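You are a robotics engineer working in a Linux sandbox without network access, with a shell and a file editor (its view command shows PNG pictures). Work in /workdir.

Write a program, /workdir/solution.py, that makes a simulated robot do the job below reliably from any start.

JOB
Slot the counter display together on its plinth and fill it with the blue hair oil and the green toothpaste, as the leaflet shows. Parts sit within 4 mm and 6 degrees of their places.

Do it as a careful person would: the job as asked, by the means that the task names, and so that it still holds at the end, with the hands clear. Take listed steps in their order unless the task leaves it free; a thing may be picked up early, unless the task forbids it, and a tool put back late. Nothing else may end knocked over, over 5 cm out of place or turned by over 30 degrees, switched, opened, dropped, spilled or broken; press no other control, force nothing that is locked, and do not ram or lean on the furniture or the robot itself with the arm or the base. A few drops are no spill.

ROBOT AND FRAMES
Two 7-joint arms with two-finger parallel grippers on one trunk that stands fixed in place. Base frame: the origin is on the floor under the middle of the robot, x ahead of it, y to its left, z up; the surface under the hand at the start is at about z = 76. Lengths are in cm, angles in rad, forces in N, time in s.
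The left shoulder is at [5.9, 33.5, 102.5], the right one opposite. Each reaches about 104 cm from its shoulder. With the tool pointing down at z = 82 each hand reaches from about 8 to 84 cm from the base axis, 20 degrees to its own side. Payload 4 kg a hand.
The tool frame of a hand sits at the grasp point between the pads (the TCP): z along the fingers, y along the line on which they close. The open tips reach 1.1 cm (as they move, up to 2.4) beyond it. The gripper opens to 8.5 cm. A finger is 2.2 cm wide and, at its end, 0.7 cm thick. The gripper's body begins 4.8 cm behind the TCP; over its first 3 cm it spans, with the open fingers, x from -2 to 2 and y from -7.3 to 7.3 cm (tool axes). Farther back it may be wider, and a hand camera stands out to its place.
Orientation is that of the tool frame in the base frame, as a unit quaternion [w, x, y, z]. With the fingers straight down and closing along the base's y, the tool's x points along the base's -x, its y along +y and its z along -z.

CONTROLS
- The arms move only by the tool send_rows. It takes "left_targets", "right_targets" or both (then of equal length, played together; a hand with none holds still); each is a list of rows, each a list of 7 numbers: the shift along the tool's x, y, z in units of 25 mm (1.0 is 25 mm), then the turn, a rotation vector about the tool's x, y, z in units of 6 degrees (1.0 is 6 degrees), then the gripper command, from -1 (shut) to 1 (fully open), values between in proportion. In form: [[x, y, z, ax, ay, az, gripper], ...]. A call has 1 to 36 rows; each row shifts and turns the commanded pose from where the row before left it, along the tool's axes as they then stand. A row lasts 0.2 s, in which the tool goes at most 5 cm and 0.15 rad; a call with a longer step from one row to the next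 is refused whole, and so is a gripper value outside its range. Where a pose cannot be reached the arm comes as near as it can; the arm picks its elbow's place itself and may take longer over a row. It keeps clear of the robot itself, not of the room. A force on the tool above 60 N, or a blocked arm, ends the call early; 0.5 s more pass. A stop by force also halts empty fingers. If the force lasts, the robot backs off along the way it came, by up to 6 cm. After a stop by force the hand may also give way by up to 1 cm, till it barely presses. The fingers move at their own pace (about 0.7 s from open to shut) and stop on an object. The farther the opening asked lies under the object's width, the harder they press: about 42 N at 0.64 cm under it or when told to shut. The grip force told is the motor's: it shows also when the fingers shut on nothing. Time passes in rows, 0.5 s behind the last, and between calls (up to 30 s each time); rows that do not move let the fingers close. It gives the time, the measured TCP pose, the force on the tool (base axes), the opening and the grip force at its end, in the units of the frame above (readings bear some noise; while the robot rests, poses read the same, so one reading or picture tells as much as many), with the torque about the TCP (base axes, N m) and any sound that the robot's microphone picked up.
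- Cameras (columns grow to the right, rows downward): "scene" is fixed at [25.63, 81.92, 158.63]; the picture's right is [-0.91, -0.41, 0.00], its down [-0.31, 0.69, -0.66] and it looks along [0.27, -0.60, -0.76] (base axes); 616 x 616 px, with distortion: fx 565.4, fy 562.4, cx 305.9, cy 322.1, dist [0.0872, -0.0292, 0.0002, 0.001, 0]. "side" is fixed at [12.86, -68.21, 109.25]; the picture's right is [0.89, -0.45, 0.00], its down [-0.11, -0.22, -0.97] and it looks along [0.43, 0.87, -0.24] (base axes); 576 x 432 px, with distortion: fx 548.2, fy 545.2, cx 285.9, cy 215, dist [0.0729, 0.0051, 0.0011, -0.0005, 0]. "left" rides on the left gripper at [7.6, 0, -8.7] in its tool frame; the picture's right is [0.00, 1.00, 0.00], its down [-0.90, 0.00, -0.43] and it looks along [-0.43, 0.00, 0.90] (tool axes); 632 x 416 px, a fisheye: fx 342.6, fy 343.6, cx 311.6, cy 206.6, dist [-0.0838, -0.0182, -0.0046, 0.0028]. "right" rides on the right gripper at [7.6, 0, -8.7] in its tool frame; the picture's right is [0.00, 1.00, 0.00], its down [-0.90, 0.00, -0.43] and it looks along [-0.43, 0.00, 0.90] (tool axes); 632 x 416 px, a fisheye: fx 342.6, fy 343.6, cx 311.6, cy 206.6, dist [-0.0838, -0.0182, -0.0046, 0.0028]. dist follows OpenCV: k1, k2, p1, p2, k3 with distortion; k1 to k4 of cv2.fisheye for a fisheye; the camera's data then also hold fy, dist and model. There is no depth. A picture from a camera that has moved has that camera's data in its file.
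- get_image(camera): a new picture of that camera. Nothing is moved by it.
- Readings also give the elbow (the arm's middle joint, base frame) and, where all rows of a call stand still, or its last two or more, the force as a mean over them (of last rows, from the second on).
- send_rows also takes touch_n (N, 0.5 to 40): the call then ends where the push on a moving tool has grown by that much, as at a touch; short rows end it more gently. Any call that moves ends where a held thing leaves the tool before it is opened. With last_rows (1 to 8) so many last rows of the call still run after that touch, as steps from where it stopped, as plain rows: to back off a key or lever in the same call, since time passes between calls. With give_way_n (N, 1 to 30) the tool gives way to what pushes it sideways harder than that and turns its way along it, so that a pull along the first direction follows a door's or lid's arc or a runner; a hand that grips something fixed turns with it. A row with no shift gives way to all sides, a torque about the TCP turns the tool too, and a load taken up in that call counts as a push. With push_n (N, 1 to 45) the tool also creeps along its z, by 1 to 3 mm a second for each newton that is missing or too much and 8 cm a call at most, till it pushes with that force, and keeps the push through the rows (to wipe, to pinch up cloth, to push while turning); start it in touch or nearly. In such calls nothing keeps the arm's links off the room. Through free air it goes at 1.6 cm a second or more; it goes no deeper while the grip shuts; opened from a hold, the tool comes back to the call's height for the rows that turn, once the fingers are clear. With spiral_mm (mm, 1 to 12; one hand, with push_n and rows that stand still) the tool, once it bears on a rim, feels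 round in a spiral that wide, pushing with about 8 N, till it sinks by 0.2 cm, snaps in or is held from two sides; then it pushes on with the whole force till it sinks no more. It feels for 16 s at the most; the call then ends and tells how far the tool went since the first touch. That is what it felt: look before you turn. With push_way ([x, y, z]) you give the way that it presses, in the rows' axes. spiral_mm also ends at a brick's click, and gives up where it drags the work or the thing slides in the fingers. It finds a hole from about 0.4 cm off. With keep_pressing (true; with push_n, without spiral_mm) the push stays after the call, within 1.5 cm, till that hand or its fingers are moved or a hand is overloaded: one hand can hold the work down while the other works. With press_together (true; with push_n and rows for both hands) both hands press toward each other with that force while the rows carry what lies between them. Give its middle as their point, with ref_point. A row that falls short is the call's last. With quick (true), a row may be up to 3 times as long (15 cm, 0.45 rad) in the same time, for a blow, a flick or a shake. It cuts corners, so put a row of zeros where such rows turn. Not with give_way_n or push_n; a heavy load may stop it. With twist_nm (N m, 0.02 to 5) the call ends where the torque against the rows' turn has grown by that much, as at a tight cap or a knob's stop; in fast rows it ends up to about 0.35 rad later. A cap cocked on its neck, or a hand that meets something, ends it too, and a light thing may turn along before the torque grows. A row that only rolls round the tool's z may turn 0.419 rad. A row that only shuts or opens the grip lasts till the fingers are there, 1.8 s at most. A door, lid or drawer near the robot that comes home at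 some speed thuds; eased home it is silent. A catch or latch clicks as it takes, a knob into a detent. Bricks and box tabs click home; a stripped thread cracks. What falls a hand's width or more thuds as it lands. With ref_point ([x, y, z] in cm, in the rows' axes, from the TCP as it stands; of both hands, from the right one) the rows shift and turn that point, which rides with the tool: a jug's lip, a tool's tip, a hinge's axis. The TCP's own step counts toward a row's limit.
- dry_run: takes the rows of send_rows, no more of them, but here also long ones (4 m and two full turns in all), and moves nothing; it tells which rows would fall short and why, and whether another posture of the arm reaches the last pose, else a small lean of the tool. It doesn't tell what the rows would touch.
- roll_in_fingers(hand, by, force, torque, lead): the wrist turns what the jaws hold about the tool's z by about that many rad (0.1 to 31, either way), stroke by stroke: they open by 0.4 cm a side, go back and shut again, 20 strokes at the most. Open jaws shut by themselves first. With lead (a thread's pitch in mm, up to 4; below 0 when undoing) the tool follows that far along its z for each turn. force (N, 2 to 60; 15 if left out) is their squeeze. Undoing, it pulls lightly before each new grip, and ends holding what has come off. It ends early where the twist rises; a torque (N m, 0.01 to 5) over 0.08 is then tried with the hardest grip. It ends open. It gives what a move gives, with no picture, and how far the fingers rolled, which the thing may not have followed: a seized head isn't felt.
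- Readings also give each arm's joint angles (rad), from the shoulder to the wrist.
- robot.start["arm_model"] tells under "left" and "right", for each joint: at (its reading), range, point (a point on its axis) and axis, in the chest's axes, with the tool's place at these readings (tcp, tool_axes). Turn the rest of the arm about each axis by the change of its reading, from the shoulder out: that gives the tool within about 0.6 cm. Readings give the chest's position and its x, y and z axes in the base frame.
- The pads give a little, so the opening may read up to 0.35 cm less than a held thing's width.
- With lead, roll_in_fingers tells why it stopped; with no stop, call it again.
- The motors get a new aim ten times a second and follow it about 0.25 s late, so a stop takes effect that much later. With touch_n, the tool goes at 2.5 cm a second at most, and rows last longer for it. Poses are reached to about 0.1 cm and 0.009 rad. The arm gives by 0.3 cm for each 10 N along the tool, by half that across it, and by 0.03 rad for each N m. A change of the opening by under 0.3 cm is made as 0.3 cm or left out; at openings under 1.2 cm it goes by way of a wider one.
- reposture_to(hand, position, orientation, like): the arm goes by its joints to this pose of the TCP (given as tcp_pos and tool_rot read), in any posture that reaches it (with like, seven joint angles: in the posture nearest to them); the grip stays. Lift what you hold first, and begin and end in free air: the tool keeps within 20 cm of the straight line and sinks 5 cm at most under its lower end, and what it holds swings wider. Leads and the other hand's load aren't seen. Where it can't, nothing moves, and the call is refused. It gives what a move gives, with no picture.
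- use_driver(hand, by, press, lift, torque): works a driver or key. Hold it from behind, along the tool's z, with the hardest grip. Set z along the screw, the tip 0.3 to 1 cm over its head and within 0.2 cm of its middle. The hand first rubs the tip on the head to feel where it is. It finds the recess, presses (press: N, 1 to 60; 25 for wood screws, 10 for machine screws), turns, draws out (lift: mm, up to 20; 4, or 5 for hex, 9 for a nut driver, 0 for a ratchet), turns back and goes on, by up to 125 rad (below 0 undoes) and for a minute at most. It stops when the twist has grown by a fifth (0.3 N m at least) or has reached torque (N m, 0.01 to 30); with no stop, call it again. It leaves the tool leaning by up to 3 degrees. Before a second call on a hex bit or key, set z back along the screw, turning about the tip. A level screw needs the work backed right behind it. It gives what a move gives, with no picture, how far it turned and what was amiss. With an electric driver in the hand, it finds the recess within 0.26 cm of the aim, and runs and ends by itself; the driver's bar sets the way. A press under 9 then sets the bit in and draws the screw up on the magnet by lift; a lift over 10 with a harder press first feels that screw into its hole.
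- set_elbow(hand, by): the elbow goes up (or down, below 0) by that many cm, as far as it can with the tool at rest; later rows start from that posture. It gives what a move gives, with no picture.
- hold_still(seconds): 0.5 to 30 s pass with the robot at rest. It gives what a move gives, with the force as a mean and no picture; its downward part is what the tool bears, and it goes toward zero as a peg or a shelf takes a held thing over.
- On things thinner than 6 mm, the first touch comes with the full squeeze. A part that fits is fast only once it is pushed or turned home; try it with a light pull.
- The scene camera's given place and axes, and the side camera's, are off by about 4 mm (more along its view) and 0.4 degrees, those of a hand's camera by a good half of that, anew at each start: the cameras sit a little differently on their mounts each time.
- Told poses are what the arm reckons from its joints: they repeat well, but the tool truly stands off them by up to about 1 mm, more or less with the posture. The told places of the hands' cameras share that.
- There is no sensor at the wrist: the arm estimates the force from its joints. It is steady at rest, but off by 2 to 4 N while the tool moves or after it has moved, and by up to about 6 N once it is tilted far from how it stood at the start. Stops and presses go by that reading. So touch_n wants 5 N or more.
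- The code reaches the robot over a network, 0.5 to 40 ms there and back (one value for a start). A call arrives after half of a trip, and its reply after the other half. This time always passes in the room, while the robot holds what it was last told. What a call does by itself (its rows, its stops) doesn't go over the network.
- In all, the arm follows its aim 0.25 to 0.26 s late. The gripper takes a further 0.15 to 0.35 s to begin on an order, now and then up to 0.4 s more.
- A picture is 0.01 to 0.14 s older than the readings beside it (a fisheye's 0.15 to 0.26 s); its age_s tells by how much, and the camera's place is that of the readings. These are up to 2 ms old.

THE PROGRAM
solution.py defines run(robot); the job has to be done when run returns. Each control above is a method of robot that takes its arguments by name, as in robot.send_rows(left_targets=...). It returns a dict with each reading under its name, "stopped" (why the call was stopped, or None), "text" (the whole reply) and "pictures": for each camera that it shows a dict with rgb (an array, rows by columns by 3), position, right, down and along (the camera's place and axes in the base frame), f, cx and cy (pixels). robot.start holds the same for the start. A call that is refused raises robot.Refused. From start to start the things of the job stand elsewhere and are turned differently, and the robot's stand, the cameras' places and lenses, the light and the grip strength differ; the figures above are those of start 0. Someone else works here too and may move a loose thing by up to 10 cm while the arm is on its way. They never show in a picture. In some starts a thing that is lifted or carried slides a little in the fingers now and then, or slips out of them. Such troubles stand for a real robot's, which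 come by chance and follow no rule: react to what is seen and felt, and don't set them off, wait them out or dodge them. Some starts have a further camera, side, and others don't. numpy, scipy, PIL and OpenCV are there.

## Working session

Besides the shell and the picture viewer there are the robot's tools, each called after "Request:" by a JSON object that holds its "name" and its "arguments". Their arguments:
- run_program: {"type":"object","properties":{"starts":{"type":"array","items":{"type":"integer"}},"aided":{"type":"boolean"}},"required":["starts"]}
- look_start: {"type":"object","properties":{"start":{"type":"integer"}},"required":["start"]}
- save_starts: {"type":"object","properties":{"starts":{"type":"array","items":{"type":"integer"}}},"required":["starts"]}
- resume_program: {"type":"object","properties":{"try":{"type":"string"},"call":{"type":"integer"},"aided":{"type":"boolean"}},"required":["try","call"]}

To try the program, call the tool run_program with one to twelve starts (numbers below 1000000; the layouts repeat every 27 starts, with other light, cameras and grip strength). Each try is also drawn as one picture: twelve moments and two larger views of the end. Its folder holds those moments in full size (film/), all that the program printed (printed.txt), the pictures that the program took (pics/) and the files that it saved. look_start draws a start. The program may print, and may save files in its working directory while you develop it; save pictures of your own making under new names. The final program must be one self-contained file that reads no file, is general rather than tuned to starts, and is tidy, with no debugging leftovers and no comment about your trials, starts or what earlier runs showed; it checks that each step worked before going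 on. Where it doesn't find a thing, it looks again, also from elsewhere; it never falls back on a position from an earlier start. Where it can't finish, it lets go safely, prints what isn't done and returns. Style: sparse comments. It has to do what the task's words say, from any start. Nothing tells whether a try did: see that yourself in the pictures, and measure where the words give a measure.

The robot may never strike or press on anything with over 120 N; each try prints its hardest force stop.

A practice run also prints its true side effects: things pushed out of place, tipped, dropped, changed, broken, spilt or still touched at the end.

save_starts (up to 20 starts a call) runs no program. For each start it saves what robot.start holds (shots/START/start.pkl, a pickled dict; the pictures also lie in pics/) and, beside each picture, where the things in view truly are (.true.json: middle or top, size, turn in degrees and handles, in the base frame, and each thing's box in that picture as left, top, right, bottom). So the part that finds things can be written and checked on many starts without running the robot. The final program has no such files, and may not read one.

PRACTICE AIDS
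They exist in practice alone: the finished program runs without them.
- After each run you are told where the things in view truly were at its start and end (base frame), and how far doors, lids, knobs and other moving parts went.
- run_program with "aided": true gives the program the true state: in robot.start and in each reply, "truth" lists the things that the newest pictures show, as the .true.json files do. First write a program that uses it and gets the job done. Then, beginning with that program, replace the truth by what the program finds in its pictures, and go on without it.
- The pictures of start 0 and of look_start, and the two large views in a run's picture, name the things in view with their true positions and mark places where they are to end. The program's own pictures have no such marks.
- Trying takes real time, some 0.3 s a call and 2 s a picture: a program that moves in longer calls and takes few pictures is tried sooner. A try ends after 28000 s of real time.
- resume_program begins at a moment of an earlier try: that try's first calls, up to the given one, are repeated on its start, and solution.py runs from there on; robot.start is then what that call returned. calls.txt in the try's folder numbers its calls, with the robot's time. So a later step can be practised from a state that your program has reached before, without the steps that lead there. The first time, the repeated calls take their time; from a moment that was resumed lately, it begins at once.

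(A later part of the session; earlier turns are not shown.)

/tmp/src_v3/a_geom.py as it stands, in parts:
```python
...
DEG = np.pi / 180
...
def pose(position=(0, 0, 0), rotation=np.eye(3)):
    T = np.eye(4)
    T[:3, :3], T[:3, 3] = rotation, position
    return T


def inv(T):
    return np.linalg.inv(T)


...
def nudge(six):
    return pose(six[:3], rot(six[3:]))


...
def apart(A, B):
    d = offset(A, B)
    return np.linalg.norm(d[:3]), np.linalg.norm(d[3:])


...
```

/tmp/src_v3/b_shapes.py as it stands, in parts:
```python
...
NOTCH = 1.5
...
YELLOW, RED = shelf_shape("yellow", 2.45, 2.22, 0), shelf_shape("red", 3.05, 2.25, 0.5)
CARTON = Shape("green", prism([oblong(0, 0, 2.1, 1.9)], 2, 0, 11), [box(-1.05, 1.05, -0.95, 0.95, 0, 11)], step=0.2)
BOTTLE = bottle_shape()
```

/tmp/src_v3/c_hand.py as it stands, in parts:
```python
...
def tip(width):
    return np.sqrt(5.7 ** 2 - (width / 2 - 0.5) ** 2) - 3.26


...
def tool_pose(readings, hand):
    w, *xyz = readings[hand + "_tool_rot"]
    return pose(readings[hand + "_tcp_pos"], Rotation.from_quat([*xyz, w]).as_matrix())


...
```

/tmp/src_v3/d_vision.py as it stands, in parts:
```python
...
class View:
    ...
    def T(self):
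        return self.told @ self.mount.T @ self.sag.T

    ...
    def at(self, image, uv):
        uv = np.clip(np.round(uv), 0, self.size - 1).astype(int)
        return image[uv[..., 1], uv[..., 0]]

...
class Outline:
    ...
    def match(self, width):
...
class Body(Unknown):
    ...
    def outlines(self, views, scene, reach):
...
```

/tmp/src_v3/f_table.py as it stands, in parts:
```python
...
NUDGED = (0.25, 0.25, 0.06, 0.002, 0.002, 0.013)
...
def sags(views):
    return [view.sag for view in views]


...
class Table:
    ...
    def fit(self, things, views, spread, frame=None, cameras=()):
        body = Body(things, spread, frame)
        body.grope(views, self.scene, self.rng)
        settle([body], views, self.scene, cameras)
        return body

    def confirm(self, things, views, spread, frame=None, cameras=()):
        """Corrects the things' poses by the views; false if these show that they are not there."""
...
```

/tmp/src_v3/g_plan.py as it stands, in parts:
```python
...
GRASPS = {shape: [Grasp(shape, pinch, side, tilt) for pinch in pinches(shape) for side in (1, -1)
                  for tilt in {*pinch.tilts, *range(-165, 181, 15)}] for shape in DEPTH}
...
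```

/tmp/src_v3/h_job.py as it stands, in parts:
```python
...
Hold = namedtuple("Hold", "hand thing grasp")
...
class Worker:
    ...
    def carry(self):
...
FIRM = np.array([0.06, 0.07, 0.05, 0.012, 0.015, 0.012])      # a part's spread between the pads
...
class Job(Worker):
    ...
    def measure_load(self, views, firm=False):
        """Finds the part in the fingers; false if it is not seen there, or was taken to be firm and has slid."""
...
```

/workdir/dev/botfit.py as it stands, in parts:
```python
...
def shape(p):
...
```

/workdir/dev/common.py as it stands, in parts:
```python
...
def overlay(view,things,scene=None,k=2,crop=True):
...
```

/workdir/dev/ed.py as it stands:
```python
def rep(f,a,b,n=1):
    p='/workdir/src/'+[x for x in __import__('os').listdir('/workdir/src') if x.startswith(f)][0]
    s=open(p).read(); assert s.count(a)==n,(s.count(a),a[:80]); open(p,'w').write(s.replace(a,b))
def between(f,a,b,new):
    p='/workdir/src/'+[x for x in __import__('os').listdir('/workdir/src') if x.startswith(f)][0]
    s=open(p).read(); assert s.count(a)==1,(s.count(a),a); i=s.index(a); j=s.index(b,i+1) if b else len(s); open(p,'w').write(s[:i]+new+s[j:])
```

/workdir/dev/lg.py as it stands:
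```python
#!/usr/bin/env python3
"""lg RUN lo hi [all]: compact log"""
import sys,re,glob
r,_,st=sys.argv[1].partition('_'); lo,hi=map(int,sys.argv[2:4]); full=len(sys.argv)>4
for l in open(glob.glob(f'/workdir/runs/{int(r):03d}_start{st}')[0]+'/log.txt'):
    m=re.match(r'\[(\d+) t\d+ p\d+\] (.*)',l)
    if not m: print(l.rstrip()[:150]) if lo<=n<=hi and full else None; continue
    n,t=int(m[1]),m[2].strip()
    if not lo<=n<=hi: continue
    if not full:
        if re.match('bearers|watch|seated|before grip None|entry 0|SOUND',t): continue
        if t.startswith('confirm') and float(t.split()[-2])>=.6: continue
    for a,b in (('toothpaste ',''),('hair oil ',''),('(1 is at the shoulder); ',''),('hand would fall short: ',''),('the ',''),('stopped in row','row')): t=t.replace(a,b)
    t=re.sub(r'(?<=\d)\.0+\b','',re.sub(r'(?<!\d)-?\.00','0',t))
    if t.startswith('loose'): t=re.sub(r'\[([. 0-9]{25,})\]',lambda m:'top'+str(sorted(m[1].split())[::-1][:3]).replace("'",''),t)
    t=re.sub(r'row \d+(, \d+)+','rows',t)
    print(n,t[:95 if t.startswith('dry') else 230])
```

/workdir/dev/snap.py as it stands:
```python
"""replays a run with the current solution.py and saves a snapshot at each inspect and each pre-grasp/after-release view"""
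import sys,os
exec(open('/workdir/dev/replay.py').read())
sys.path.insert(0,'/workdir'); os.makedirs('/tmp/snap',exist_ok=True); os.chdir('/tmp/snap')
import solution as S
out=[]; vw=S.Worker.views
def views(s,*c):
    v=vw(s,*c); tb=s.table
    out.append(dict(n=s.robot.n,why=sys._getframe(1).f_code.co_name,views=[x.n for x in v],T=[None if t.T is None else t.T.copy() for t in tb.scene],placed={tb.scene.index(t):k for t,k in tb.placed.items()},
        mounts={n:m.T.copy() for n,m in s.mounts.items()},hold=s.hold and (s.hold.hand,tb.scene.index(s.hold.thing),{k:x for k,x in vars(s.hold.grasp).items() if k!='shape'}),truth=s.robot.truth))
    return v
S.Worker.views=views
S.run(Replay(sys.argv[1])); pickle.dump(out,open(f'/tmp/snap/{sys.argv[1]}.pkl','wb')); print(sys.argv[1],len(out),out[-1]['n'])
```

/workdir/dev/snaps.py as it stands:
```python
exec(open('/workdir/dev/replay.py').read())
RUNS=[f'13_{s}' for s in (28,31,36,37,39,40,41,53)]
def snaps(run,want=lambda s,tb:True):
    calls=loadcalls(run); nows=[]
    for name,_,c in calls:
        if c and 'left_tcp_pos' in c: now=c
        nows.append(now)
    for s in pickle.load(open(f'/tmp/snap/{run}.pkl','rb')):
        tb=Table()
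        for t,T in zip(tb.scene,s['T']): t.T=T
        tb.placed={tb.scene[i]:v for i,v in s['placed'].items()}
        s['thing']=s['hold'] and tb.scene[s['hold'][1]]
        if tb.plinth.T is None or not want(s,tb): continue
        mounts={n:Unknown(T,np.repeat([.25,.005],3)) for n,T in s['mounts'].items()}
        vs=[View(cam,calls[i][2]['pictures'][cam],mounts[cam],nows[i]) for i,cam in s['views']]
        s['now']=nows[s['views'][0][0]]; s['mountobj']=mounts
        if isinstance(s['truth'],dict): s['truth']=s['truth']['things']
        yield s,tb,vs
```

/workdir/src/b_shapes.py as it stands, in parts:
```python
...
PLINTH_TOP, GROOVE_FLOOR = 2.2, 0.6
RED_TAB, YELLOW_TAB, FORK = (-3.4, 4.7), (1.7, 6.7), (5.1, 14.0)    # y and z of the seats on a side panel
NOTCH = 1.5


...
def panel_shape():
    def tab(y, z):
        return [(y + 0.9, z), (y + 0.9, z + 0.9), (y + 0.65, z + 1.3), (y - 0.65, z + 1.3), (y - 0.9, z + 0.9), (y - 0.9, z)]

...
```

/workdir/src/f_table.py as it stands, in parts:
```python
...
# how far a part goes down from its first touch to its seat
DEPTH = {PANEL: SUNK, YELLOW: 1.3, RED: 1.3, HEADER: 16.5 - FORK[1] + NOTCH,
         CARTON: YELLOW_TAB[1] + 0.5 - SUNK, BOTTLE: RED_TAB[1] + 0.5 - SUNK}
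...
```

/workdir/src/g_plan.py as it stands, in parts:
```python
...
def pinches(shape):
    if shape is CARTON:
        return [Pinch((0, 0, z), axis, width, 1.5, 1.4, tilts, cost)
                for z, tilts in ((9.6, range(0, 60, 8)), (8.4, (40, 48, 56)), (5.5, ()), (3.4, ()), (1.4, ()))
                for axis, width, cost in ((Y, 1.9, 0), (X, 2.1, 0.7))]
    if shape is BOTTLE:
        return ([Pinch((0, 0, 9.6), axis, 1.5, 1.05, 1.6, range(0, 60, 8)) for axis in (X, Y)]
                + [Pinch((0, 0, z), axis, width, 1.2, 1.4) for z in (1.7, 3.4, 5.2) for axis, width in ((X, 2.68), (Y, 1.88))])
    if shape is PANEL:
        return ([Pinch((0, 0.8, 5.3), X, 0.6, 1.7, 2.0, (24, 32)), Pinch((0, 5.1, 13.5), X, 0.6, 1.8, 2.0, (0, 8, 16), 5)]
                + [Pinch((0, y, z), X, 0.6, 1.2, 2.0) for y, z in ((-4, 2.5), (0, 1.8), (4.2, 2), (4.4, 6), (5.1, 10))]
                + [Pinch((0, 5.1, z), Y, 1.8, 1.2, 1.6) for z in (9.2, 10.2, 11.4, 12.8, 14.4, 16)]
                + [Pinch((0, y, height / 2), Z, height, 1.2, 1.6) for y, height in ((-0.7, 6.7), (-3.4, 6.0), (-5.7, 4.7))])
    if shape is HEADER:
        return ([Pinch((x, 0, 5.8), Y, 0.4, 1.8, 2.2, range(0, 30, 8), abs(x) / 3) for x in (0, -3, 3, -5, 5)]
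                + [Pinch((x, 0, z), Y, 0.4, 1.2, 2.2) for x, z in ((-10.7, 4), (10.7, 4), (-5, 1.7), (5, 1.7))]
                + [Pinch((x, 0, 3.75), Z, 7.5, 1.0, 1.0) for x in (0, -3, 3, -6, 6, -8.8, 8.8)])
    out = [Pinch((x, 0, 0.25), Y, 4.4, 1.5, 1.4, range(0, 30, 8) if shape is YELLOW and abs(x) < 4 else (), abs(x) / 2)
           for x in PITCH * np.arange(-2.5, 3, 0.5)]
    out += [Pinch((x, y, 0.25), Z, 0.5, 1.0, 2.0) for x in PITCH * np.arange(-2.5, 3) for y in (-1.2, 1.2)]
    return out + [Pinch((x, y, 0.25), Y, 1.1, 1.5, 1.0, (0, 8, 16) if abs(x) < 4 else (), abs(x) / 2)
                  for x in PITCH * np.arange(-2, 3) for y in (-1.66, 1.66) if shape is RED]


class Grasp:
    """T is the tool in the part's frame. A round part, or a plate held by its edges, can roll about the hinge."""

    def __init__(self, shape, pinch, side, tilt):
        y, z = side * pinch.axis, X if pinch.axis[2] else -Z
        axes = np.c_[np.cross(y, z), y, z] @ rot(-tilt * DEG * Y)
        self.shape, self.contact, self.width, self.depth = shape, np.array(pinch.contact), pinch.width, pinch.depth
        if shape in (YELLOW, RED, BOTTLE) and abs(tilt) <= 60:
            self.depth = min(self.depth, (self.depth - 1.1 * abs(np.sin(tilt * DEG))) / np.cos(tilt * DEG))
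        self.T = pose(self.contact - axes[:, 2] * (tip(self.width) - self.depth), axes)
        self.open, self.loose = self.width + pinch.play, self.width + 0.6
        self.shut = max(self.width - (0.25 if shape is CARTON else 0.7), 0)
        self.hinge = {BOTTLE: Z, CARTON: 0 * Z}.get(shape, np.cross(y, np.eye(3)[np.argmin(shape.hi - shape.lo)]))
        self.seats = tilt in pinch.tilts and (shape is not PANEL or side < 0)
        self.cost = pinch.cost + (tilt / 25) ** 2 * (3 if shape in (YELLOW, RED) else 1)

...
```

```bash
cd /workdir && for s in 28 31 39 53; do grep -E "seated\?|PLACED|entry" runs/013_start$s/log.txt | sed 's/| T.*//' | awk '{ if ($4=="entry") {e=$6" "$7" "$8" "$9" "$10} else if ($4=="seated?") {$1=$2=$3=$4="";n=$0} else printf "%s %s ->%s\n", substr($5,1,3), e, n }'; done | grep -E "^too|^hai|^hea"
```

```text
too <-.05 -.03 5.96|-0.0 0.3 -0.1> ->    <.02 .06 .09|0.1 -0.1 -0.1>
too <.08 .00 5.87|0.1 -0.1 0.0> ->    <-.12 -.02 .08|0.2 -0.4 -0.0>
too <-.02 .05 5.80|-0.1 -0.2 0.0> ->    <-.20 .08 .07|0.0 0.0 -0.0>
too <.04 .02 5.85|0.1 0.2 -0.1> ->    <-.07 -.02 .06|0.0 -0.0 -0.1>
too <-.02 .01 5.81|-0.1 0.0 0.4> ->    <.06 .00 .04|-0.0 -0.7 0.4>
hai <-.02 .02 3.90|0.2 0.1 0.4> ->    <.02 .08 .07|0.2 -0.1 0.4>
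hai <-.01 -.03 3.80|-0.2 -0.1 0.2> ->    <.16 .03 .05|-0.1 -0.4 0.4>
hai <-.02 .05 3.91|0.2 -0.0 0.2> ->    <.08 -.15 .10|-0.9 -0.2 0.6>
hai <-.03 .04 3.93|0.1 -0.0 -0.0> ->    <.01 -.02 .09|-0.2 -0.5 1.3>
hai <.01 -.02 3.94|0.1 0.1 -0.1> ->    <.15 -.14 .16|-0.7 -0.5 -0.1>
hea <.04 -.01 4.25|-0.2 -0.0 -0.1> ->    <-.02 -.03 -.00|-0.1 0.3 0.0>
too <.02 .00 5.91|-0.1 -0.1 0.1> ->    <-.00 .06 .09|-0.2 0.1 0.1>
too <.03 -.05 5.88|-0.0 -0.0 0.0> ->    <.13 -.05 -.01|0.1 -0.9 -0.1>
too <-.00 .00 5.93|-0.2 -0.4 -0.0> ->    <-.06 .08 .00|0.1 0.4 -0.1>
too <-.01 -.00 5.85|-0.1 -0.0 -0.0> ->    <-.07 -.02 .05|-0.0 0.2 -0.1>
too <-.03 .05 5.93|-0.1 0.1 0.2> ->    <-.05 .07 .06|-0.1 0.3 0.2>
hai <-.03 -.05 3.90|-0.3 0.1 0.4> ->    <.02 -.14 .19|-0.6 -0.1 -0.1>
hai <.05 .01 3.90|-0.1 -0.3 0.1> ->    <.14 -.09 .15|0.0 -0.7 -0.0>
hai <-.00 .03 3.89|-0.2 -0.1 0.0> ->    <-.06 -.06 .31|0.4 0.2 0.2>
hai <-.02 -.02 3.90|0.1 0.1 0.0> ->    <-.06 -.07 .04|-0.2 0.2 0.7>
hea <-.03 .04 4.26|0.1 0.2 0.1> ->    <-.02 .04 -.00|0.3 0.2 -0.1>
too <-.04 .03 5.91|0.2 0.1 -0.2> ->    <.07 -.01 .03|0.2 -0.6 -0.1>
too <-.02 -.03 5.89|0.1 -0.2 -0.3> ->    <.03 .02 .14|-0.1 -1.6 -0.3>
too <.04 .02 5.91|0.1 -0.0 -0.2> ->    <.08 .09 .15|0.0 -1.6 -0.3>
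too <.02 .07 5.90|0.1 0.0 -0.1> ->    <-.01 .10 .11|-0.0 -0.3 -0.0>
too <.03 .04 5.87|0.1 -0.4 -0.1> ->    <.10 .03 .06|-0.1 -0.8 0.3>
hai <.03 -.02 3.92|0.0 0.1 -0.1> ->    <.01 -.25 .13|-1.0 0.3 -0.4>
hai <.03 .00 3.92|0.0 -0.1 -0.1> ->    <.00 -.06 .24|-0.8 0.3 -0.4>
hai <.04 -.02 3.90|-0.2 -0.2 0.1> ->    <.09 -.07 .21|-0.3 -0.3 -0.0>
hai <.04 -.01 3.91|-0.2 -0.1 -0.1> ->    <.07 -.05 .27|-0.1 -0.2 0.1>
hai <.01 .04 3.89|-0.1 0.0 0.1> ->    <.06 .05 .20|0.1 -0.2 -0.1>
hea <-.01 -.01 4.41|-0.1 0.2 -0.0> ->    <.01 .05 -.10|0.0 -0.5 0.1>
too <.17 .00 5.89|0.1 -0.1 0.3> ->    <.14 .04 .07|0.7 -0.2 0.5>
too <.04 -.00 5.97|0.4 -0.2 0.4> ->    <.01 .21 .13|0.8 0.1 0.5>
too <-.03 .04 5.88|0.0 -0.1 -0.0> ->    <-.04 .22 .08|0.8 -0.1 -0.2>
too <.04 .03 5.93|0.2 -0.2 -0.0> ->    <-.01 .18 .10|0.8 -0.0 -0.1>
too <-.01 -.05 5.84|-0.1 0.1 -0.2> ->    <-.02 .21 .01|1.0 -0.1 -0.2>
hai <.02 .03 3.86|0.1 0.1 0.2> ->    <.01 -.01 .13|-0.0 0.2 0.3>
hai <.04 -.03 3.87|-0.2 0.1 -0.5> ->    <-.07 .00 .13|-0.1 0.4 -0.4>
hai <.03 .13 3.93|0.5 0.0 0.2> ->    <.12 .07 .08|-0.1 -0.4 0.2>
hai <-.06 -.08 3.89|-0.2 0.0 0.4> ->    <-.08 -.10 .13|-0.3 0.2 0.4>
hai <-.02 -.05 3.88|-0.1 0.2 -0.1> ->    <-.08 -.05 .12|0.4 0.3 0.0>
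hea <-.02 -.03 4.36|-0.1 0.2 0.1> ->    <.03 .15 -.06|0.9 -0.2 -0.1>
```

```bash
cd /workdir && python3 dev/lg.py 13_53 296 360 all | cut -c1-200 | grep -v "confirm\|bearers"; grep -h "load wide" runs/01[123]*/log.txt | cut -c1-170
```

```text
296 load <0 -.03 .03|0.2 0.2 -0.1> .86 85.42 [.83 .72 .95] | T 63.9 23.1 89.9 y-16 t1 d[0 .01 -.04] -0.2
297 entry 0 <.03 .01 5.89|-0.2 -0.3 0.1> [.20 -2.20 -1.50] | T 63.9 23.1 89.5 y-16 t1 d[.01 -.01 0] -0.1
298 down None .11 [-.40 -.30 4.40] | T 63.9 23.1 83.7 y-16 t0 d[.02 .02 .01] -0.2
300 load <-.01 .04 0|-0.5 -0.3 0.2> .56 63.24 [.37 .37 .36] | T 63.9 23.1 83.7 y-16 t0 d[-.06 .08 .02] -0.2
303 watch .10
308 load <.06 .04 -.11|-0.5 -0.5 -0> .76 113.69 [.56 .52 .60] | T 63.9 23.1 83.7 y-16 t0 d[-.09 -.03 .07] 0
308 load wide <-.12 -.04 -1.14|0.1 0.4 0.2> .74 .66 | T 63.9 23.1 83.7 y-16 t0 d[-.08 -.02 -1.16] -0
308 seated? <-.07 0 -1.08|0.1 0 0.2>
315 load <.02 -.02 -.07|-0.1 -1.1 -0.5> .80 199.93 [.63 .62 .54] | T 63.8 23.1 91 y-16 t0 d[0 .04 -1.11] 0.5
315 load wide <.03 0 1.22|-0.1 -0.1 0.2> .88 .70 | T 63.8 23.1 91 y-16 t0 d[-.01 -.01 .05] 0.2
317 entry 1 <-.01 -.02 5.90|-0.1 0.1 -0.2> [.10 -.50 -.60] | T 63.9 23.1 89.4 y-17 t0 d[-.09 -.07 .02] 0.2
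318 down None .20 [1.10 -1.30 4.10] | T 63.9 23.1 83.7 y-17 t0 d[-.04 -.05 .02] 0.2
323 load <-.05 -.01 -.07|-0.2 -0.2 -0.2> .75 112.35 [.52 .48 .57] | T 63.9 23.1 83.7 y-17 t0 d[-.03 -.01 .10] 0.4
323 load wide <-.01 .09 -1.10|0.6 0.1 0.2> .73 .62 | T 63.9 23.1 83.7 y-17 t0 d[-.03 -.01 -1.08] 0.4
323 seated? <.02 .12 -.98|0.6 0.1 -0.1>
330 load <.02 -.01 .02|-0.1 -0.5 -0.6> .79 197.23 [.63 .61 .54] | T 64 23.2 90.9 y-17 t1 d[-.09 0 -1.12] 1
330 load wide <.04 -.10 1.16|-0.7 -0.1 0.4> .91 .70 | T 64 23.2 90.9 y-17 t1 d[-.11 -.06 .06] 0.8
332 entry 2 <-.03 .11 5.83|0 0.1 -0.1> [-.50 -.70 -1.20] | T 63.9 23.1 89.3 y-17 t0 d[-.09 .01 .09] 0.4
333 down touch@27 .17 [0 -2.50 -.20] | T 63.9 23.1 83.7 y-17 t0 d[-.05 0 .03] 0.4
338 load <.02 .02 -.13|-0.1 -0.4 -0.1> .71 110 [.49 .48 .52] | T 63.9 23.2 83.7 y-17 t0 d[-.12 -.02 .12] 0.5
338 load wide <-.04 0 -1.08|0.1 0.1 0.1> .73 .60 | T 63.9 23.2 83.7 y-17 t0 d[-.12 0 -1.08] 0.5
338 seated? <-.07 .11 -1.04|0.1 0.2 -0.2>
345 load <.20 -.01 -.18|-0.5 -4.2 -0.3> .78 199.87 [.75 .68 .78] | T 63.7 23 91.1 y-17 t0 d[-.03 .10 -1.01] 1.5
347 entry 3 <-.01 -.17 5.88|-0.1 -0.1 0.1> [-.10 -.90 -.80] | T 63.7 22.9 90.5 y-17 t5 d[0 .05 -1] 0.9
348 down touch@14 4.14 [-.20 -.70 -.90] | T 63.8 23 89.3 y-17 t6 d[-.09 -.02 -1.54] 0.7
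355 load <-.54 0 -.47|-0.4 6.8 -0.2> .81 188.96 [.78 .65 .79] | T 64 23.1 91.4 y-17 t6 d[-.13 -.15 -.84] 1
356 entry 4 <.17 0 5.89|0.1 -0.1 0.3> [-.20 -.90 -1.50] | T 64 23 90.4 y-18 t1 d[-.07 .03 -.86] 1.9
357 down None -.02 [.10 -.90 -.20] | T 64.1 22.9 84.5 y-18 t1 d[-.14 .01 -.87] 2
[166 t270 p37] load wide <.04 .02 .02|-0.3 -2.7 0.2> .77 431.87 [.59 .80 .86] | T 46.7 26.3 85.5 y-26 t3 d[.05 .01 -.06] -0.8
[171 t281 p39] load wide <-.01 .00 -.02|0.2 -0.1 -0.2> .76 419.31 [.59 .81 .85] | T 46.7 26.4 83.4 y-27 t0 d[.00 -.04 .03] 0.2
[398 t607 p82] load wide <.03 .01 -.05|-0.1 0.2 0.3> .77 101.18 [.68 .78 .61] | T 40.0 29.8 83.7 y-27 t0 d[.00 -.00 .07] -0.0
[779 t1367 p156] load wide <-.10 .04 -1.00|0.1 8.6 -0.2> .55 197.83 [.54 .28 .39] | T 49.4 -3.8 95.9 y172 t66 d[.92 2.47 -1.17] 0.2 myt114
[64 t146 p12] load wide <.02 .19 -.13|-0.1 -0.3 -0.5> .78 271.13 [.58 .55 .56] | T 30.5 27.5 89.5 y-12 t0 d[-.13 -.01 .15] 0.6
[69 t152 p14] load wide <-.01 -.04 .19|0.1 -0.0 0.3> .86 233.05 [.52 .56 .60] | T 30.5 27.4 87.1 y-13 t0 d[-.09 .04 -.09] 0.6
[74 t162 p16] load wide <.02 -.02 -.01|-0.1 -0.0 0.1> .88 143.37 [.51 .46 .57] | T 30.5 27.3 84.9 y-12 t0 d[-.07 .08 -.13] 0.0
[107 t220 p23] load wide <-.08 .12 -.24|-0.0 0.3 -0.4> .90 252.89 [.56 .63 .63] | T 51.6 23.0 89.5 y-12 t0 d[-.16 -.07 .33] 0.3
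[121 t237 p31] load wide <-.05 -.01 .04|-0.2 0.1 0.2> .88 137.80 [.61 .64 .65] | T 51.7 22.8 84.9 y-12 t0 d[-.14 .14 -.05] 0.4
[440 t716 p86] load wide <.41 .16 -.24|3.5 -0.7 1.1> .65 230.58 [.73 .62 .64] | T 42.0 0.3 94.2 y100 t100 d[.13 .04 -.10] -17.9 myt81
[507 t830 p97] load wide <.07 .06 -.11|5.4 -0.3 6.4> .79 121.08 [.65 .65 .65] | T 37.8 27.6 90.0 y-101 t178 d[-.02 -.07 .08] 81.2 myt1
[529 t852 p101] load wide <-.01 -.01 -.02|0.3 0.2 0.6> .78 155.31 [.63 .65 .62] | T 34.0 28.4 90.0 y-93 t179 d[.03 -.09 .12] 80.4 myt0
[602 t919 p117] load wide <-.05 .03 .04|0.2 0.5 0.4> .80 155.24 [.63 .66 .62] | T 33.8 28.6 89.9 y-94 t179 d[.06 -.14 .15] 81.5 myt1
[891 t1500 p175] load wide <-.36 -.03 -.62|-2.7 -46.0 0.2> .46 140.88 [.51 .39 .60] | T 49.8 3.5 94.7 y-1 t76 d[.63 -.71 -2.78] -0.7 myt146
[906 t1527 p179] load wide <.34 .01 -.33|3.1 -2.8 -0.4> .45 122.75 [.61 .47 .45] | T 50.3 3.1 93.1 y179 t54 d[-.34 -2.07 .91] -0.2 myt84
[926 t1554 p183] load wide <.21 .05 .19|-3.2 1.0 -1.6> .44 120.52 [.65 .52 .54] | T 41.8 2.5 92.7 y180 t52 d[.37 -2.12 .94] 3.2 myt83
[310 t498 p61] load wide <.16 -.02 1.07|-0.1 -0.3 -0.3> .75 110.88 [.77 .76 .74] | T 50.6 18.8 88.8 y-149 t0 d[.06 .08 -.02] 0.8
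[318 t512 p63] load wide <-.00 .07 -.06|-1.7 -0.1 1.7> .65 66.87 [.73 .81 .59] | T 50.5 18.7 83.7 y-149 t1 d[.01 .19 .05] -1.1
[412 t667 p80] load wide <.17 .01 .16|0.1 -0.1 -0.1> .71 73.23 [.72 .77 .58] | T 47.2 16.9 83.7 y31 t0 d[.05 .01 .08] 0.2
[818 t1280 p142] load wide <.29 .03 .03|-1.2 0.0 -1.4> .55 178.61 [.46 .51 .52] | T 49.9 -1.7 93.2 y14 t60 d[.06 -.01 -.07] -14.5 myt60
[850 t1326 p146] load wide <-.14 -.02 .10|0.3 -0.3 -0.3> .61 85.40 [.49 .48 .47] | T 44.7 21.1 87.7 y59 t0 d[-.19 .19 -.05] -27.2
[858 t1335 p148] load wide <.22 .02 -.19|0.3 -0.6 0.4> .55 85.58 [.50 .54 .45] | T 44.8 20.7 87.8 y58 t1 d[-.09 .10 .14] -27.0
[869 t1347 p150] load wide <-.09 -.01 .09|-0.2 -0.2 -0.4> .61 84.73 [.49 .53 .46] | T 44.6 21.1 87.6 y59 t1 d[-.17 .20 .06] -27.3
[878 t1358 p152] load wide <.00 .01 -.01|0.1 -0.9 -0.8> .60 84.45 [.49 .51 .46] | T 44.5 20.8 87.7 y58 t2 d[-.15 .23 .01] -26.0
[886 t1367 p154] load wide <.13 -.00 -.12|-0.1 1.3 -0.5> .51 85.47 [.47 .57 .40] | T 44.8 20.9 87.7 y58 t2 d[-.06 -.02 .17] -26.4
[894 t1377 p156] load wide <-.16 -.03 .17|0.1 -1.2 -1.6> .58 84.55 [.49 .54 .44] | T 44.6 20.8 87.6 y58 t1 d[-.24 .21 -.05] -24.9
[902 t1386 p158] load wide <.09 .09 -.10|0.8 3.1 -0.9> .53 100.94 [.48 .49 .48] | T 44.7 21.0 87.7 y56 t3 d[.01 -.07 .08] -23.7
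[910 t1396 p160] load wide <-.06 -.05 .04|-0.8 -3.0 -0.3> .66 84.16 [.49 .50 .48] | T 44.4 21.2 87.6 y55 t2 d[-.19 .21 .07] -23.2
[927 t1420 p163] load wide <.05 -.02 -.02|-0.4 -0.6 0.4> .59 88.17 [.45 .44 .45] | T 44.6 20.9 95.4 y55 t1 d[-.15 .12 .12] -24.1
[1002 t1605 p177] load wide <-.20 -.01 -1.52|0.0 2.2 0.3> .71 87.60 [.68 .68 .66] | T 54.3 27.0 94.0 y31 t1 d[.04 .05 -.03] -0.0
[1015 t1620 p180] load wide <-.07 .05 -.73|-0.3 3.2 0.2> .34 123.77 [.34 .25 .42] | T 54.1 26.8 99.3 y32 t0 d[.00 .19 -3.12] -0.6
[1135 t1874 p200] load wide <.09 .02 -.80|0.0 -1.0 -1.0> .73 80.00 [.70 .72 .63] | T 54.4 26.9 94.0 y31 t1 d[-.04 -.06 .10] 1.2
[1143 t1884 p202] load wide <-.04 .00 .05|0.0 -0.6 -0.8> .67 82.17 [.65 .58 .65] | T 54.5 26.9 94.0 y30 t1 d[-.01 -.01 .00] 2.0
[1151 t1894 p204] load wide <.06 .04 -.09|0.1 -1.3 -0.7> .71 80.93 [.69 .70 .65] | T 54.6 26.8 94.0 y30 t1 d[-.03 -.08 .11] 1.9
[1159 t1906 p206] load wide <-.07 -.03 .11|0.1 0.2 0.4> .70 80.39 [.66 .54 .68] | T 54.4 27.0 94.0 y29 t0 d[-.13 .03 .00] 1.8
[1167 t1916 p208] load wide <-.00 -.00 -.01|-0.0 -0.9 0.1> .71 78.81 [.64 .52 .66] | T 54.4 26.8 94.0 y29 t1 d[-.11 -.03 .01] 1.6
[1175 t1927 p210] load wide <.05 .02 -.03|-0.2 -0.4 0.1> .67 79.83 [.66 .58 .66] | T 54.7 26.9 94.0 y29 t1 d[-.07 -.02 .00] 1.8
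[1221 t1975 p220] load wide <-.03 .02 -.10|-0.0 -0.1 -0.9> .68 81.90 [.66 .62 .66] | T 54.7 27.1 94.0 y29 t1 d[-.05 -.03 .17] 3.1
[1237 t1995 p224] load wide <.04 -.04 -.23|-0.9 -0.3 -1.5> .64 106.46 [.62 .60 .67] | T 55.1 27.2 93.9 y28 t0 d[-.09 -.08 .28] 4.3
[1245 t2006 p226] load wide <-.03 -.03 -.06|0.1 -0.8 -1.0> .70 107.05 [.64 .63 .67] | T 54.8 26.9 94.0 y27 t1 d[-.03 -.02 .13] 5.4
[1267 t2029 p230] load wide <-.00 -.01 -.19|-0.3 -0.4 -0.8> .66 109.98 [.61 .59 .62] | T 54.5 27.1 94.0 y25 t1 d[-.07 -.08 .20] 6.8
[1275 t2040 p232] load wide <.07 -.03 -.14|0.0 -1.2 -2.8> .66 107.74 [.63 .58 .70] | T 55.0 26.9 94.0 y24 t0 d[-.01 -.07 .16] 9.7
[1283 t2051 p234] load wide <-.07 .04 -.10|3.6 0.2 -2.2> .62 110.49 [.60 .57 .66] | T 54.9 27.3 94.0 y21 t4 d[-.06 -.05 .24] 13.0
[1296 t2065 p237] load wide <.08 -.17 -.35|-6.2 -0.4 -1.4> .72 119.33 [.68 .66 .71] | T 54.5 27.0 94.1 y19 t6 d[-.09 -.09 .15] 12.5
[171 t298 p34] load wide <.22 -.06 -.13|0.2 2.0 0.6> .80 263.66 [.71 .56 .63] | T 41.5 2.9 96.0 y-180 t19 d[.14 -.08 -.18] -0.6 myt19
[379 t586 p70] load wide <-.19 .11 -1.12|0.6 -24.2 0.4> .32 60.26 [.55 .47 .36] | T 60.8 31.3 83.7 y-82 t1 d[.27 -1.17 1.50] -0.9
[125 t210 p25] load wide <.08 .05 -.16|0.0 -1.1 -1.1> .50 228.39 [.57 .54 .63] | T 41.7 -2.9 95.1 y0 t40 d[.01 -.12 -.09] 0.9 myt41
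[145 t246 p27] load wide <.20 .05 -.22|0.0 -1.3 -0.2> .87 235.69 [.70 .58 .74] | T 60.8 12.8 89.5 y-93 t1 d[-.09 .08 -.03] -0.0
[149 t252 p29] load wide <-.05 .02 .12|0.1 0.2 0.0> .89 232.61 [.69 .60 .74] | T 60.9 12.9 87.2 y-94 t0 d[-.14 .05 -.14] 0.5
[154 t262 p31] load wide <.02 -.01 .03|-0.0 0.1 0.1> .89 187.23 [.68 .55 .72] | T 60.7 12.8 85.0 y-94 t0 d[-.07 .05 -.13] 0.4
[232 t399 p45] load wide <-.10 .10 -.10|-0.0 0.5 -0.2> .65 339.15 [.65 .67 .61] | T 50.4 -2.4 95.9 y-71 t77 d[-.12 .10 -.13] 0.1 myt77
[252 t432 p49] load wide <.10 .05 -.22|0.0 -1.6 -1.2> .49 211.20 [.63 .57 .71] | T 41.8 -2.9 95.1 y0 t40 d[-.03 -.07 -.05] 0.8 myt42
[283 t479 p55] load wide <.00 -.04 -.02|-0.0 0.3 0.0> .88 187.84 [.70 .55 .73] | T 62.1 34.3 85.0 y-94 t0 d[-.08 .05 -.16] 0.4
[361 t620 p70] load wide <.04 .09 .04|-0.3 0.2 -1.3> .68 394.48 [.72 .62 .79] | T 55.8 -1.0 93.9 y-14 t46 d[-.16 -.02 .12] -0.1 myt46
[159 t243 p33] load wide <.13 -.01 -.07|-0.1 0.2 -0.0> .72 .72 | T 60.7 14.7 85.4 y-71 t0 d[.11 .03 .04] 0.1
[170 t258 p35] load wide <-.00 -.01 -.02|-0.4 -2.6 -0.1> .77 .77 | T 60.9 14.8 85.4 y-71 t2 d[.02 -.04 .07] 0.2
[176 t270 p37] load wide <-.04 .03 .02|-0.1 0.1 -0.0> .77 .77 | T 60.9 14.8 83.5 y-70 t1 d[.02 .02 .07] -0.5
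[327 t477 p65] load wide <.06 .04 -1.21|1.1 -0.3 0.2> .89 .81 | T 60.5 14.7 88.7 y-71 t1 d[-.09 -.01 .02] 0.4
[113 t196 p24] load wide <-.01 -.03 -.14|0.0 0.2 -0.1> .75 .75 | T 54.2 34.6 87.4 y-87 t0 d[-.12 .05 -.17] 0.4
[115 t194 p31] load wide <-.09 .09 .11|-0.0 0.1 -0.2> .73 .73 | T 60.5 23.2 89.4 y-11 t0 d[-.02 .05 .24] -0.5
[120 t203 p34] load wide <-.12 .24 -.18|1.3 0.9 0.7> .66 .66 | T 60.4 23.0 87.0 y-11 t0 d[.08 .08 .09] 0.2
[174 t273 p48] load wide <.12 -.08 -.15|1.1 -0.4 0.1> .76 .76 | T 49.9 26.9 85.3 y169 t1 d[.05 .08 .05] -0.3
[181 t285 p50] load wide <.02 .04 -.04|0.1 0.1 -0.2> .77 .77 | T 50.1 26.9 85.5 y168 t1 d[.01 .08 -.02] 0.3
[186 t297 p52] load wide <-.02 -.00 .01|-0.2 -0.0 0.0> .72 .72 | T 50.1 27.0 83.4 y168 t0 d[.08 .02 .08] 0.3
[67 t122 p13] load wide <-.12 .08 -.01|-0.0 0.2 -0.0> .74 .74 | T 35.9 16.5 89.4 y-152 t1 d[.11 -.01 .01] -0.1
[71 t128 p15] load wide <.03 -.06 -.05|0.4 -0.2 -0.1> .76 .76 | T 35.9 16.5 87.1 y-152 t1 d[.08 .10 -.03] -0.2
[80 t140 p17] load wide <.01 .01 -.03|-0.0 -0.1 -0.1> .77 .77 | T 35.9 16.4 84.9 y-152 t0 d[.04 .12 -.09] -0.0
[117 t195 p31] load wide <-.03 .09 .04|0.4 -0.1 0.0> .74 .71 | T 66.5 20.7 89.6 y-16 t0 d[-.15 -.14 -.02] -0.6
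[122 t205 p34] load wide <-.03 -.10 .13|-1.1 -0.3 -0.1> .71 .71 | T 66.4 20.4 87.3 y-16 t1 d[-.11 -.07 .16] -0.6
[128 t215 p37] load wide <-.02 .01 -.19|0.1 0.2 -0.1> .75 .75 | T 66.5 20.5 84.9 y-16 t0 d[-.09 -.05 -.11] -0.7
[308 t450 p76] load wide <-.12 -.04 -1.14|0.1 0.4 0.2> .74 .66 | T 63.9 23.1 83.7 y-16 t0 d[-.08 -.02 -1.16] -0.0
[315 t461 p80] load wide <.03 -.00 1.22|-0.1 -0.1 0.2> .88 .70 | T 63.8 23.1 91.0 y-16 t0 d[-.01 -.01 .05] 0.2
[323 t478 p84] load wide <-.01 .09 -1.10|0.6 0.1 0.2> .73 .62 | T 63.9 23.1 83.7 y-17 t0 d[-.03 -.01 -1.08] 0.4
[330 t488 p88] load wide <.04 -.10 1.16|-0.7 -0.1 0.4> .91 .70 | T 64.0 23.2 90.9 y-17 t1 d[-.11 -.06 .06] 0.8
[338 t504 p92] load wide <-.04 -.00 -1.08|0.1 0.1 0.1> .73 .60 | T 63.9 23.2 83.7 y-17 t0 d[-.12 -.00 -1.08] 0.5
```

```bash
cd /workdir && cat dev/replay.py dev/common.py; cat > /tmp/v.py <<'E'
exec(open('/workdir/dev/snaps.py').read())
for s,tb,vs in snaps('13_53',lambda s,tb: 299<=s['n']<=316):
    print(s['n'],s['why'],[v.name for v in vs])
E
python3 /tmp/v.py
```

```text
exec(open('/workdir/dev/common.py').read())
import os
class Done(Exception): pass
@lru_cache(1)
def loadcalls(run):
    run,_,st=str(run).partition('_')
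    run=glob.glob(f'/workdir/runs/{int(run):03d}_start'+(st or '*'))[0]
    calls=pickle.load(open(run+'/calls.pkl','rb'))
    fs=sorted(glob.glob(run+'/pics/*.png'),key=lambda f:int(os.path.basename(f).split('_')[0]))
    by={}
    for f in fs: by.setdefault(os.path.basename(f)[:-4].split('_')[1],[]).append(f)
    for name,k,d in calls:
        for cam,p in (d or {}).get('pictures',{}).items():
            p['file']=by[cam].pop(0); p['rgb']=np.array(Image.open(p['file']).convert('RGB'))
    return calls
class Replay:
    class Refused(Exception): pass
    def __init__(s,run,on_note=None):
        s.calls=loadcalls(run); s.start=s.calls[0][2]; s.i=1; s.on_note=on_note or (lambda *a:None)
    def __getattr__(s,name):
        def call(**k):
            while s.i<len(s.calls) and s.calls[s.i][0]=='dry_run' and name!='dry_run': s.i+=1
            if s.i>=len(s.calls): raise Done('end')
            n,kk,d=s.calls[s.i]
            if n!=name:
                if name=='dry_run': return {'text':'ok'}
                raise Done(f'diverged at {s.i}: {name} vs {n}')
            s.i+=1
            if d is None: raise s.Refused()
            return d
        return call
def replay(run,on_note=None,quiet=False):
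    r=Replay(run); job=Job(r)
    def _note(*a,thing=None,views=None):
        if not quiet: print(r.i-1,*a)
        if on_note: on_note(job,r.i-1,a,thing,views)
    globals()['note']=_note
    try: job.work()
    except (Done,Trouble) as e: print('->',repr(e))
    return job
def allviews(run,job,lo=0,hi=1e9):
    out={}
    for i,(n,k,d) in enumerate(loadcalls(run)):
        if d and 'left_tcp_pos' in d: now=d
        if lo<=i<=hi:
            for cam,p in (d or {}).get('pictures',{}).items(): out[i if i else cam]=View(cam,p,job.mounts[cam],now)
    return out
def state(run,n):
    """Table + views as saved at call n."""
    r,_,st=str(run).partition('_'); d=glob.glob(f'/workdir/runs/{int(r):03d}_start'+(st or '*'))[0]
    s=pickle.load(open(f'{d}/state_{n}.pkl','rb')); calls=loadcalls(run); tb=Table()
    for t,T in zip(tb.scene,s['T']): t.T=T
    tb.clutter=[Thing('c',Bulk(*b),T) for b,T in s['clutter']]; tb.placed={tb.scene[i]:v for i,v in s['placed'].items()}
    mounts={n:Unknown(T,np.repeat([.25,.005],3)) for n,T in s['mounts'].items()}
    nows=[];num=[];k=0
    for name,_,c in calls:
        if c and 'left_tcp_pos' in c: now=c
        k+=name!='start' and c is not None
        nows.append(now); num.append(k)
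    def view(i,cam=None):
        if cam is None: i=num.index(i); cam,=calls[i][2]['pictures']
        v=View(cam,calls[i][2]['pictures'][cam],mounts[cam],nows[i]); v.n=num[i]; v.now=nows[i]; v.truth=calls[i][2].get('truth'); return v
    s.update(tb=tb,view=view,calls=calls,views=[view(*v) for v in s['views']],thing=None if s['thing'] is None else tb.scene[s['thing']],
        pics=[(num[i],*c[2]['pictures']) for i,c in enumerate(calls) if c[0]=='get_image'])
    return s
def things_of(v): return [t for t in (v.truth['things'] if isinstance(v.truth,dict) else v.truth) or [] if t['name'] in NAMES]
import sys,glob,json,pickle
sys.path.insert(0,'/workdir/dev')
import camlib
from camlib import load,montage,truth
from PIL import Image
for _f in sorted(glob.glob(__import__('os').environ.get('SRC','/workdir/src')+'/*.py')): exec(compile(open(_f).read(),_f,'exec'))
def note(*a,**k): pass
NAMES={'display plinth':PLINTH,'blue side panel':PANEL,'red shelf':RED,'yellow shelf':YELLOW,'header card':HEADER,'blue hair oil bottle':BOTTLE,'green toothpaste carton':CARTON}
SN={PLINTH:'plinth',PANEL:'panel',RED:'red',YELLOW:'yellow',HEADER:'header',BOTTLE:'bottle',CARTON:'carton'}
def tpose(t): return pose([*t['centre'][:2],t['foot_top_z'][0]],rot(Z*t['yaw']*DEG))
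np.set_printoptions(precision=3,suppress=True,linewidth=170)
def overlay(view,things,scene=None,k=2,crop=True):
    im=cv2.resize(np.asarray(view.data['rgb']),None,fx=k,fy=k,interpolation=cv2.INTER_CUBIC); allp=[]
    for t in things:
        if t.T is None or t.shape.colour is None: continue
        l=Outline(view,t.shape,t.T,Boxes(b for o in (scene or things) if o is not t for b in o.boxes()),4)
        if l.count<8: continue
        l.match(1.0); allp.append(l.uv)
        for p,m,tr in zip(l.uv,l.miss,l.trust):
            cv2.circle(im,tuple(np.round(((p+.5)*k-.5)*16).astype(int)),12,(0,255,0) if abs(m)<1 and tr>.3 else (255,0,255),-1,cv2.LINE_AA,4)
    if crop and allp:
        p=np.vstack(allp)*k; a=np.maximum(p.min(0)-30,0).astype(int); b=(p.max(0)+30).astype(int); im=im[a[1]:b[1],a[0]:b[0]]
    return im[::-1,::-1] if view.name in HANDS else im
def row(ims,f='/tmp/o.png'):
    h=max(i.shape[0] for i in ims)
    Image.fromarray(np.hstack([np.pad(i,((0,h-i.shape[0]),(0,4),(0,0))) for i in ims])).save(f)
300 inspect ['left']
308 inspect ['left', 'right', 'scene', 'side']
315 inspect ['left', 'right', 'scene', 'side']
```

```bash
cd /workdir && cat > /tmp/v.py <<'E'
exec(open('/workdir/dev/snaps.py').read())
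for s,tb,vs in snaps('13_53',lambda s,tb: s['n']==308):
    ims=[]
    for v in vs:
        im=overlay(v,[s['thing']],tb.scene,4)
        if im.shape[1]<1200: ims.append(im)
    row(ims)
E
python3 /tmp/v.py
```

```text
(no output)
```

View /tmp/o.png

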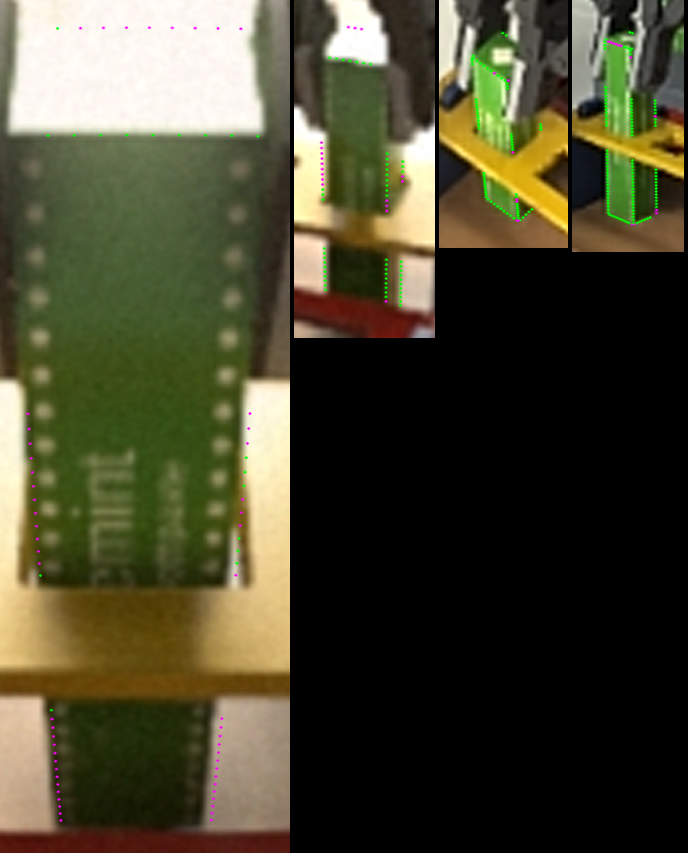

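```bash
cd /workdir && cat > /tmp/e.py <<'E'
exec(open('/workdir/dev/ed.py').read())
rep('b','(-3.4, 4.7), (1.7, 6.7)','(-3.4, 4.6), (1.7, 6.6)')
rep('b','NOTCH = 1.5\n','TAB, NOTCH = 1.35, 1.5\n')
rep('b','(y + 0.9, z + 0.9), (y + 0.65, z + 1.3), (y - 0.65, z + 1.3), (y - 0.9, z + 0.9)','(y + 0.9, z + 0.95), (y + 0.65, z + TAB), (y - 0.65, z + TAB), (y - 0.9, z + 0.95)')
rep('f','YELLOW: 1.3, RED: 1.3','YELLOW: TAB, RED: TAB')
rep('g','((-0.7, 6.7), (-3.4, 6.0), (-5.7, 4.7))','((-0.7, 6.6), (-3.4, 5.95), (-5.7, 4.6))')
rep('g','A round part, or a plate held by its edges, can roll about the hinge.','A plate held by its edges can roll about the hinge.')
rep('g','self.hinge = {BOTTLE: Z, CARTON: 0 * Z}.get(shape, np.cross(y, np.eye(3)[np.argmin(shape.hi - shape.lo)]))',
 'self.hinge = np.cross(y, np.eye(3)[np.argmin(shape.hi - shape.lo)]) * (shape not in (CARTON, BOTTLE))')
E
python3 /tmp/e.py; cat > /tmp/v.py <<'E'
exec(open('/workdir/dev/snaps.py').read())
for run in RUNS:
  acc={}
  for s,tb,vs in snaps(run,lambda s,tb: s['why']=='inspect' and s['thing'].shape in (CARTON,BOTTLE)):
    th=s['thing']; v=vs[0]
    b=tb.fit([th],[v],FIRM,tool_pose(s['now'],v.name))
    for _,l in b.outlines([v],tb.scene,6):
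        l.match(2.0); g=np.linalg.norm(l.gain,axis=1)
        side=(np.abs(l.normal[:,0])>.9)&l.rim&(l.trust>.5)
        m=[np.median((l.miss/g)[side&(l.normal[:,0]*k>0)]) for k in (1,-1) if (side&(l.normal[:,0]*k>0)).sum()>5]
        ax=abs(th.T[:3,0]@v.T[:3,0])>.7
        if len(m)==2: acc.setdefault((SN[th.shape],'x' if ax else 'y'),[]).append(sum(m))
  print(run,{k:(len(a),round(float(np.median(a)),3)) for k,a in acc.items()})
E
python3 /tmp/v.py
```

```text
13_28 {('carton', 'x'): (3, -0.012), ('carton', 'y'): (11, -0.015), ('bottle', 'x'): (5, 0.019), ('bottle', 'y'): (9, 0.018)}
13_31 {('carton', 'x'): (3, -0.011), ('carton', 'y'): (8, -0.012), ('bottle', 'x'): (10, 0.03), ('bottle', 'y'): (7, 0.027)}
13_36 {('carton', 'x'): (15, -0.03), ('bottle', 'x'): (12, 0.042), ('bottle', 'y'): (4, -0.046)}
13_37 {('carton', 'x'): (17, -0.022), ('bottle', 'x'): (15, 0.039)}
13_39 {('carton', 'y'): (14, -0.016), ('bottle', 'y'): (3, -0.035), ('bottle', 'x'): (12, 0.04)}
13_40 {('carton', 'x'): (6, -0.025), ('carton', 'y'): (6, -0.015), ('bottle', 'x'): (12, 0.015), ('bottle', 'y'): (3, 0.026)}
13_41 {('carton', 'y'): (14, -0.016), ('bottle', 'y'): (14, 0.027), ('bottle', 'x'): (3, 0.015)}
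13_53 {('carton', 'x'): (23, -0.014), ('bottle', 'x'): (16, 0.02)}
```

```bash
cd /workdir && cat > dev/loadtest.py <<'E'
exec(open('/workdir/dev/snaps.py').read())
import multiprocessing as mp
class A:
    def __init__(s,now): s.now=now
    def tool(s,h): return tool_pose(s.now,h)
    def holds(s,h): return True
def one(run):
    out=[]; rng=np.random.default_rng(1)
    for s,tb,vs in snaps(run,lambda s,tb: s['why']=='inspect'):
        th=s['thing']; hand=s['hold'][0]; G=s['hold'][2]
        j=Job.__new__(Job); j.table=tb; j.arms=A(s['now'])
        g=min((g for g in GRASPS[th.shape] if g.seats),key=lambda g:np.dot(apart(g.T,G),[1,5]))
        tb.confirm(tb.display,vs,NUDGED,cameras=sags(vs[1:]))
        c=min((t for t in s['truth'] if NAMES.get(t['name']) is th.shape),key=lambda t:np.linalg.norm(t['centre']-th.middle))
        e0=np.linalg.norm(th.middle-c['centre'])
        for mode in ('plain','slid'):
            G2=G
            if mode=='slid':
                if e0>.25: continue
                P=pose((0,0,tip(g.width)-1.2)); k=rng.integers(2)
                G2=G@P@nudge(np.array([0,0,rng.uniform(.3,1.2),0,0,0]) if k else np.array([0,0,0,0,rng.choice([-1,1])*rng.uniform(3,8)*DEG,0]))@inv(P)
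            j.hold=Hold(hand,th,g.at(G2)); j.carry()
            log=[]; globals()['note']=lambda *a,**k: log.append(a)
            f=j.measure_load(vs,firm=len(vs)==1)
            out.append((run,s['n'],SN[th.shape],mode,len(vs)==1,bool(f),e0,np.linalg.norm(th.middle-c['centre']),len(log)>1,log[0][4].min()))
    return out
if __name__=='__main__':
    R=sum(mp.Pool(2).map(one,RUNS,1),[])
    for mode in ('plain','slid'):
      for firm in (True,False):
        for sh in SN.values():
            r=[x for x in R if x[2:5]==(sh,mode,firm)]
            if r: print(mode,'firm' if firm else 'multi',sh,len(r),'notfound',sum(not x[5] for x in r),'wide',sum(x[8] for x in r),'err',np.percentile([x[7] for x in r if x[5]] or [0],[50,90,100]).round(2),'minback',np.percentile([x[9] for x in r],[0,10,50]).round(2),[(x[0][3:],x[1],round(x[7],1)) for x in r if x[5] and x[7]>.4][:6])
E
time python3 dev/loadtest.py 2>&1 | sed 's/np.float64//g'
```

```text
multiprocessing.pool.RemoteTraceback: 
"""
Traceback (most recent call last):
  File "/workdir/dev/loadtest.py", line 12, in one
    g=min((g for g in GRASPS[th.shape] if g.seats),key=lambda g:np.dot(apart(g.T,G),[1,5]))
  File "/workdir/dev/loadtest.py", line 12, in <lambda>
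    g=min((g for g in GRASPS[th.shape] if g.seats),key=lambda g:np.dot(apart(g.T,G),[1,5]))
                                                                       ~~~~~^^^^^^^
  File "/workdir/src/a_geom.py", line 64, in apart
    d = offset(A, B)
  File "/workdir/src/a_geom.py", line 59, in offset
    D = inv(A) @ B
        ~~~~~~~^~~
ValueError: matmul: Input operand 1 does not have enough dimensions (has 0, gufunc core with signature (n?,k),(k,m?)->(n?,m?) requires 1)
"""

The above exception was the direct cause of the following exception:

Traceback (most recent call last):
  File "/workdir/dev/loadtest.py", line 28, in <module>
    R=sum(mp.Pool(2).map(one,RUNS,1),[])
          ~~~~~~~~~~~~~~^^^^^^^^^^^^
ValueError: matmul: Input operand 1 does not have enough dimensions (has 0, gufunc core with signature (n?,k),(k,m?)->(n?,m?) requires 1)
real	0m9.239s
user	0m14.786s
sys	0m0.613s
```

```bash
cd /workdir && grep -n "hold=" dev/snap.py | cut -c1-400
```

```text
10:        mounts={n:m.T.copy() for n,m in s.mounts.items()},hold=s.hold and (s.hold.hand,tb.scene.index(s.hold.thing),{k:x for k,x in vars(s.hold.grasp).items() if k!='shape'}),truth=s.robot.truth))
```

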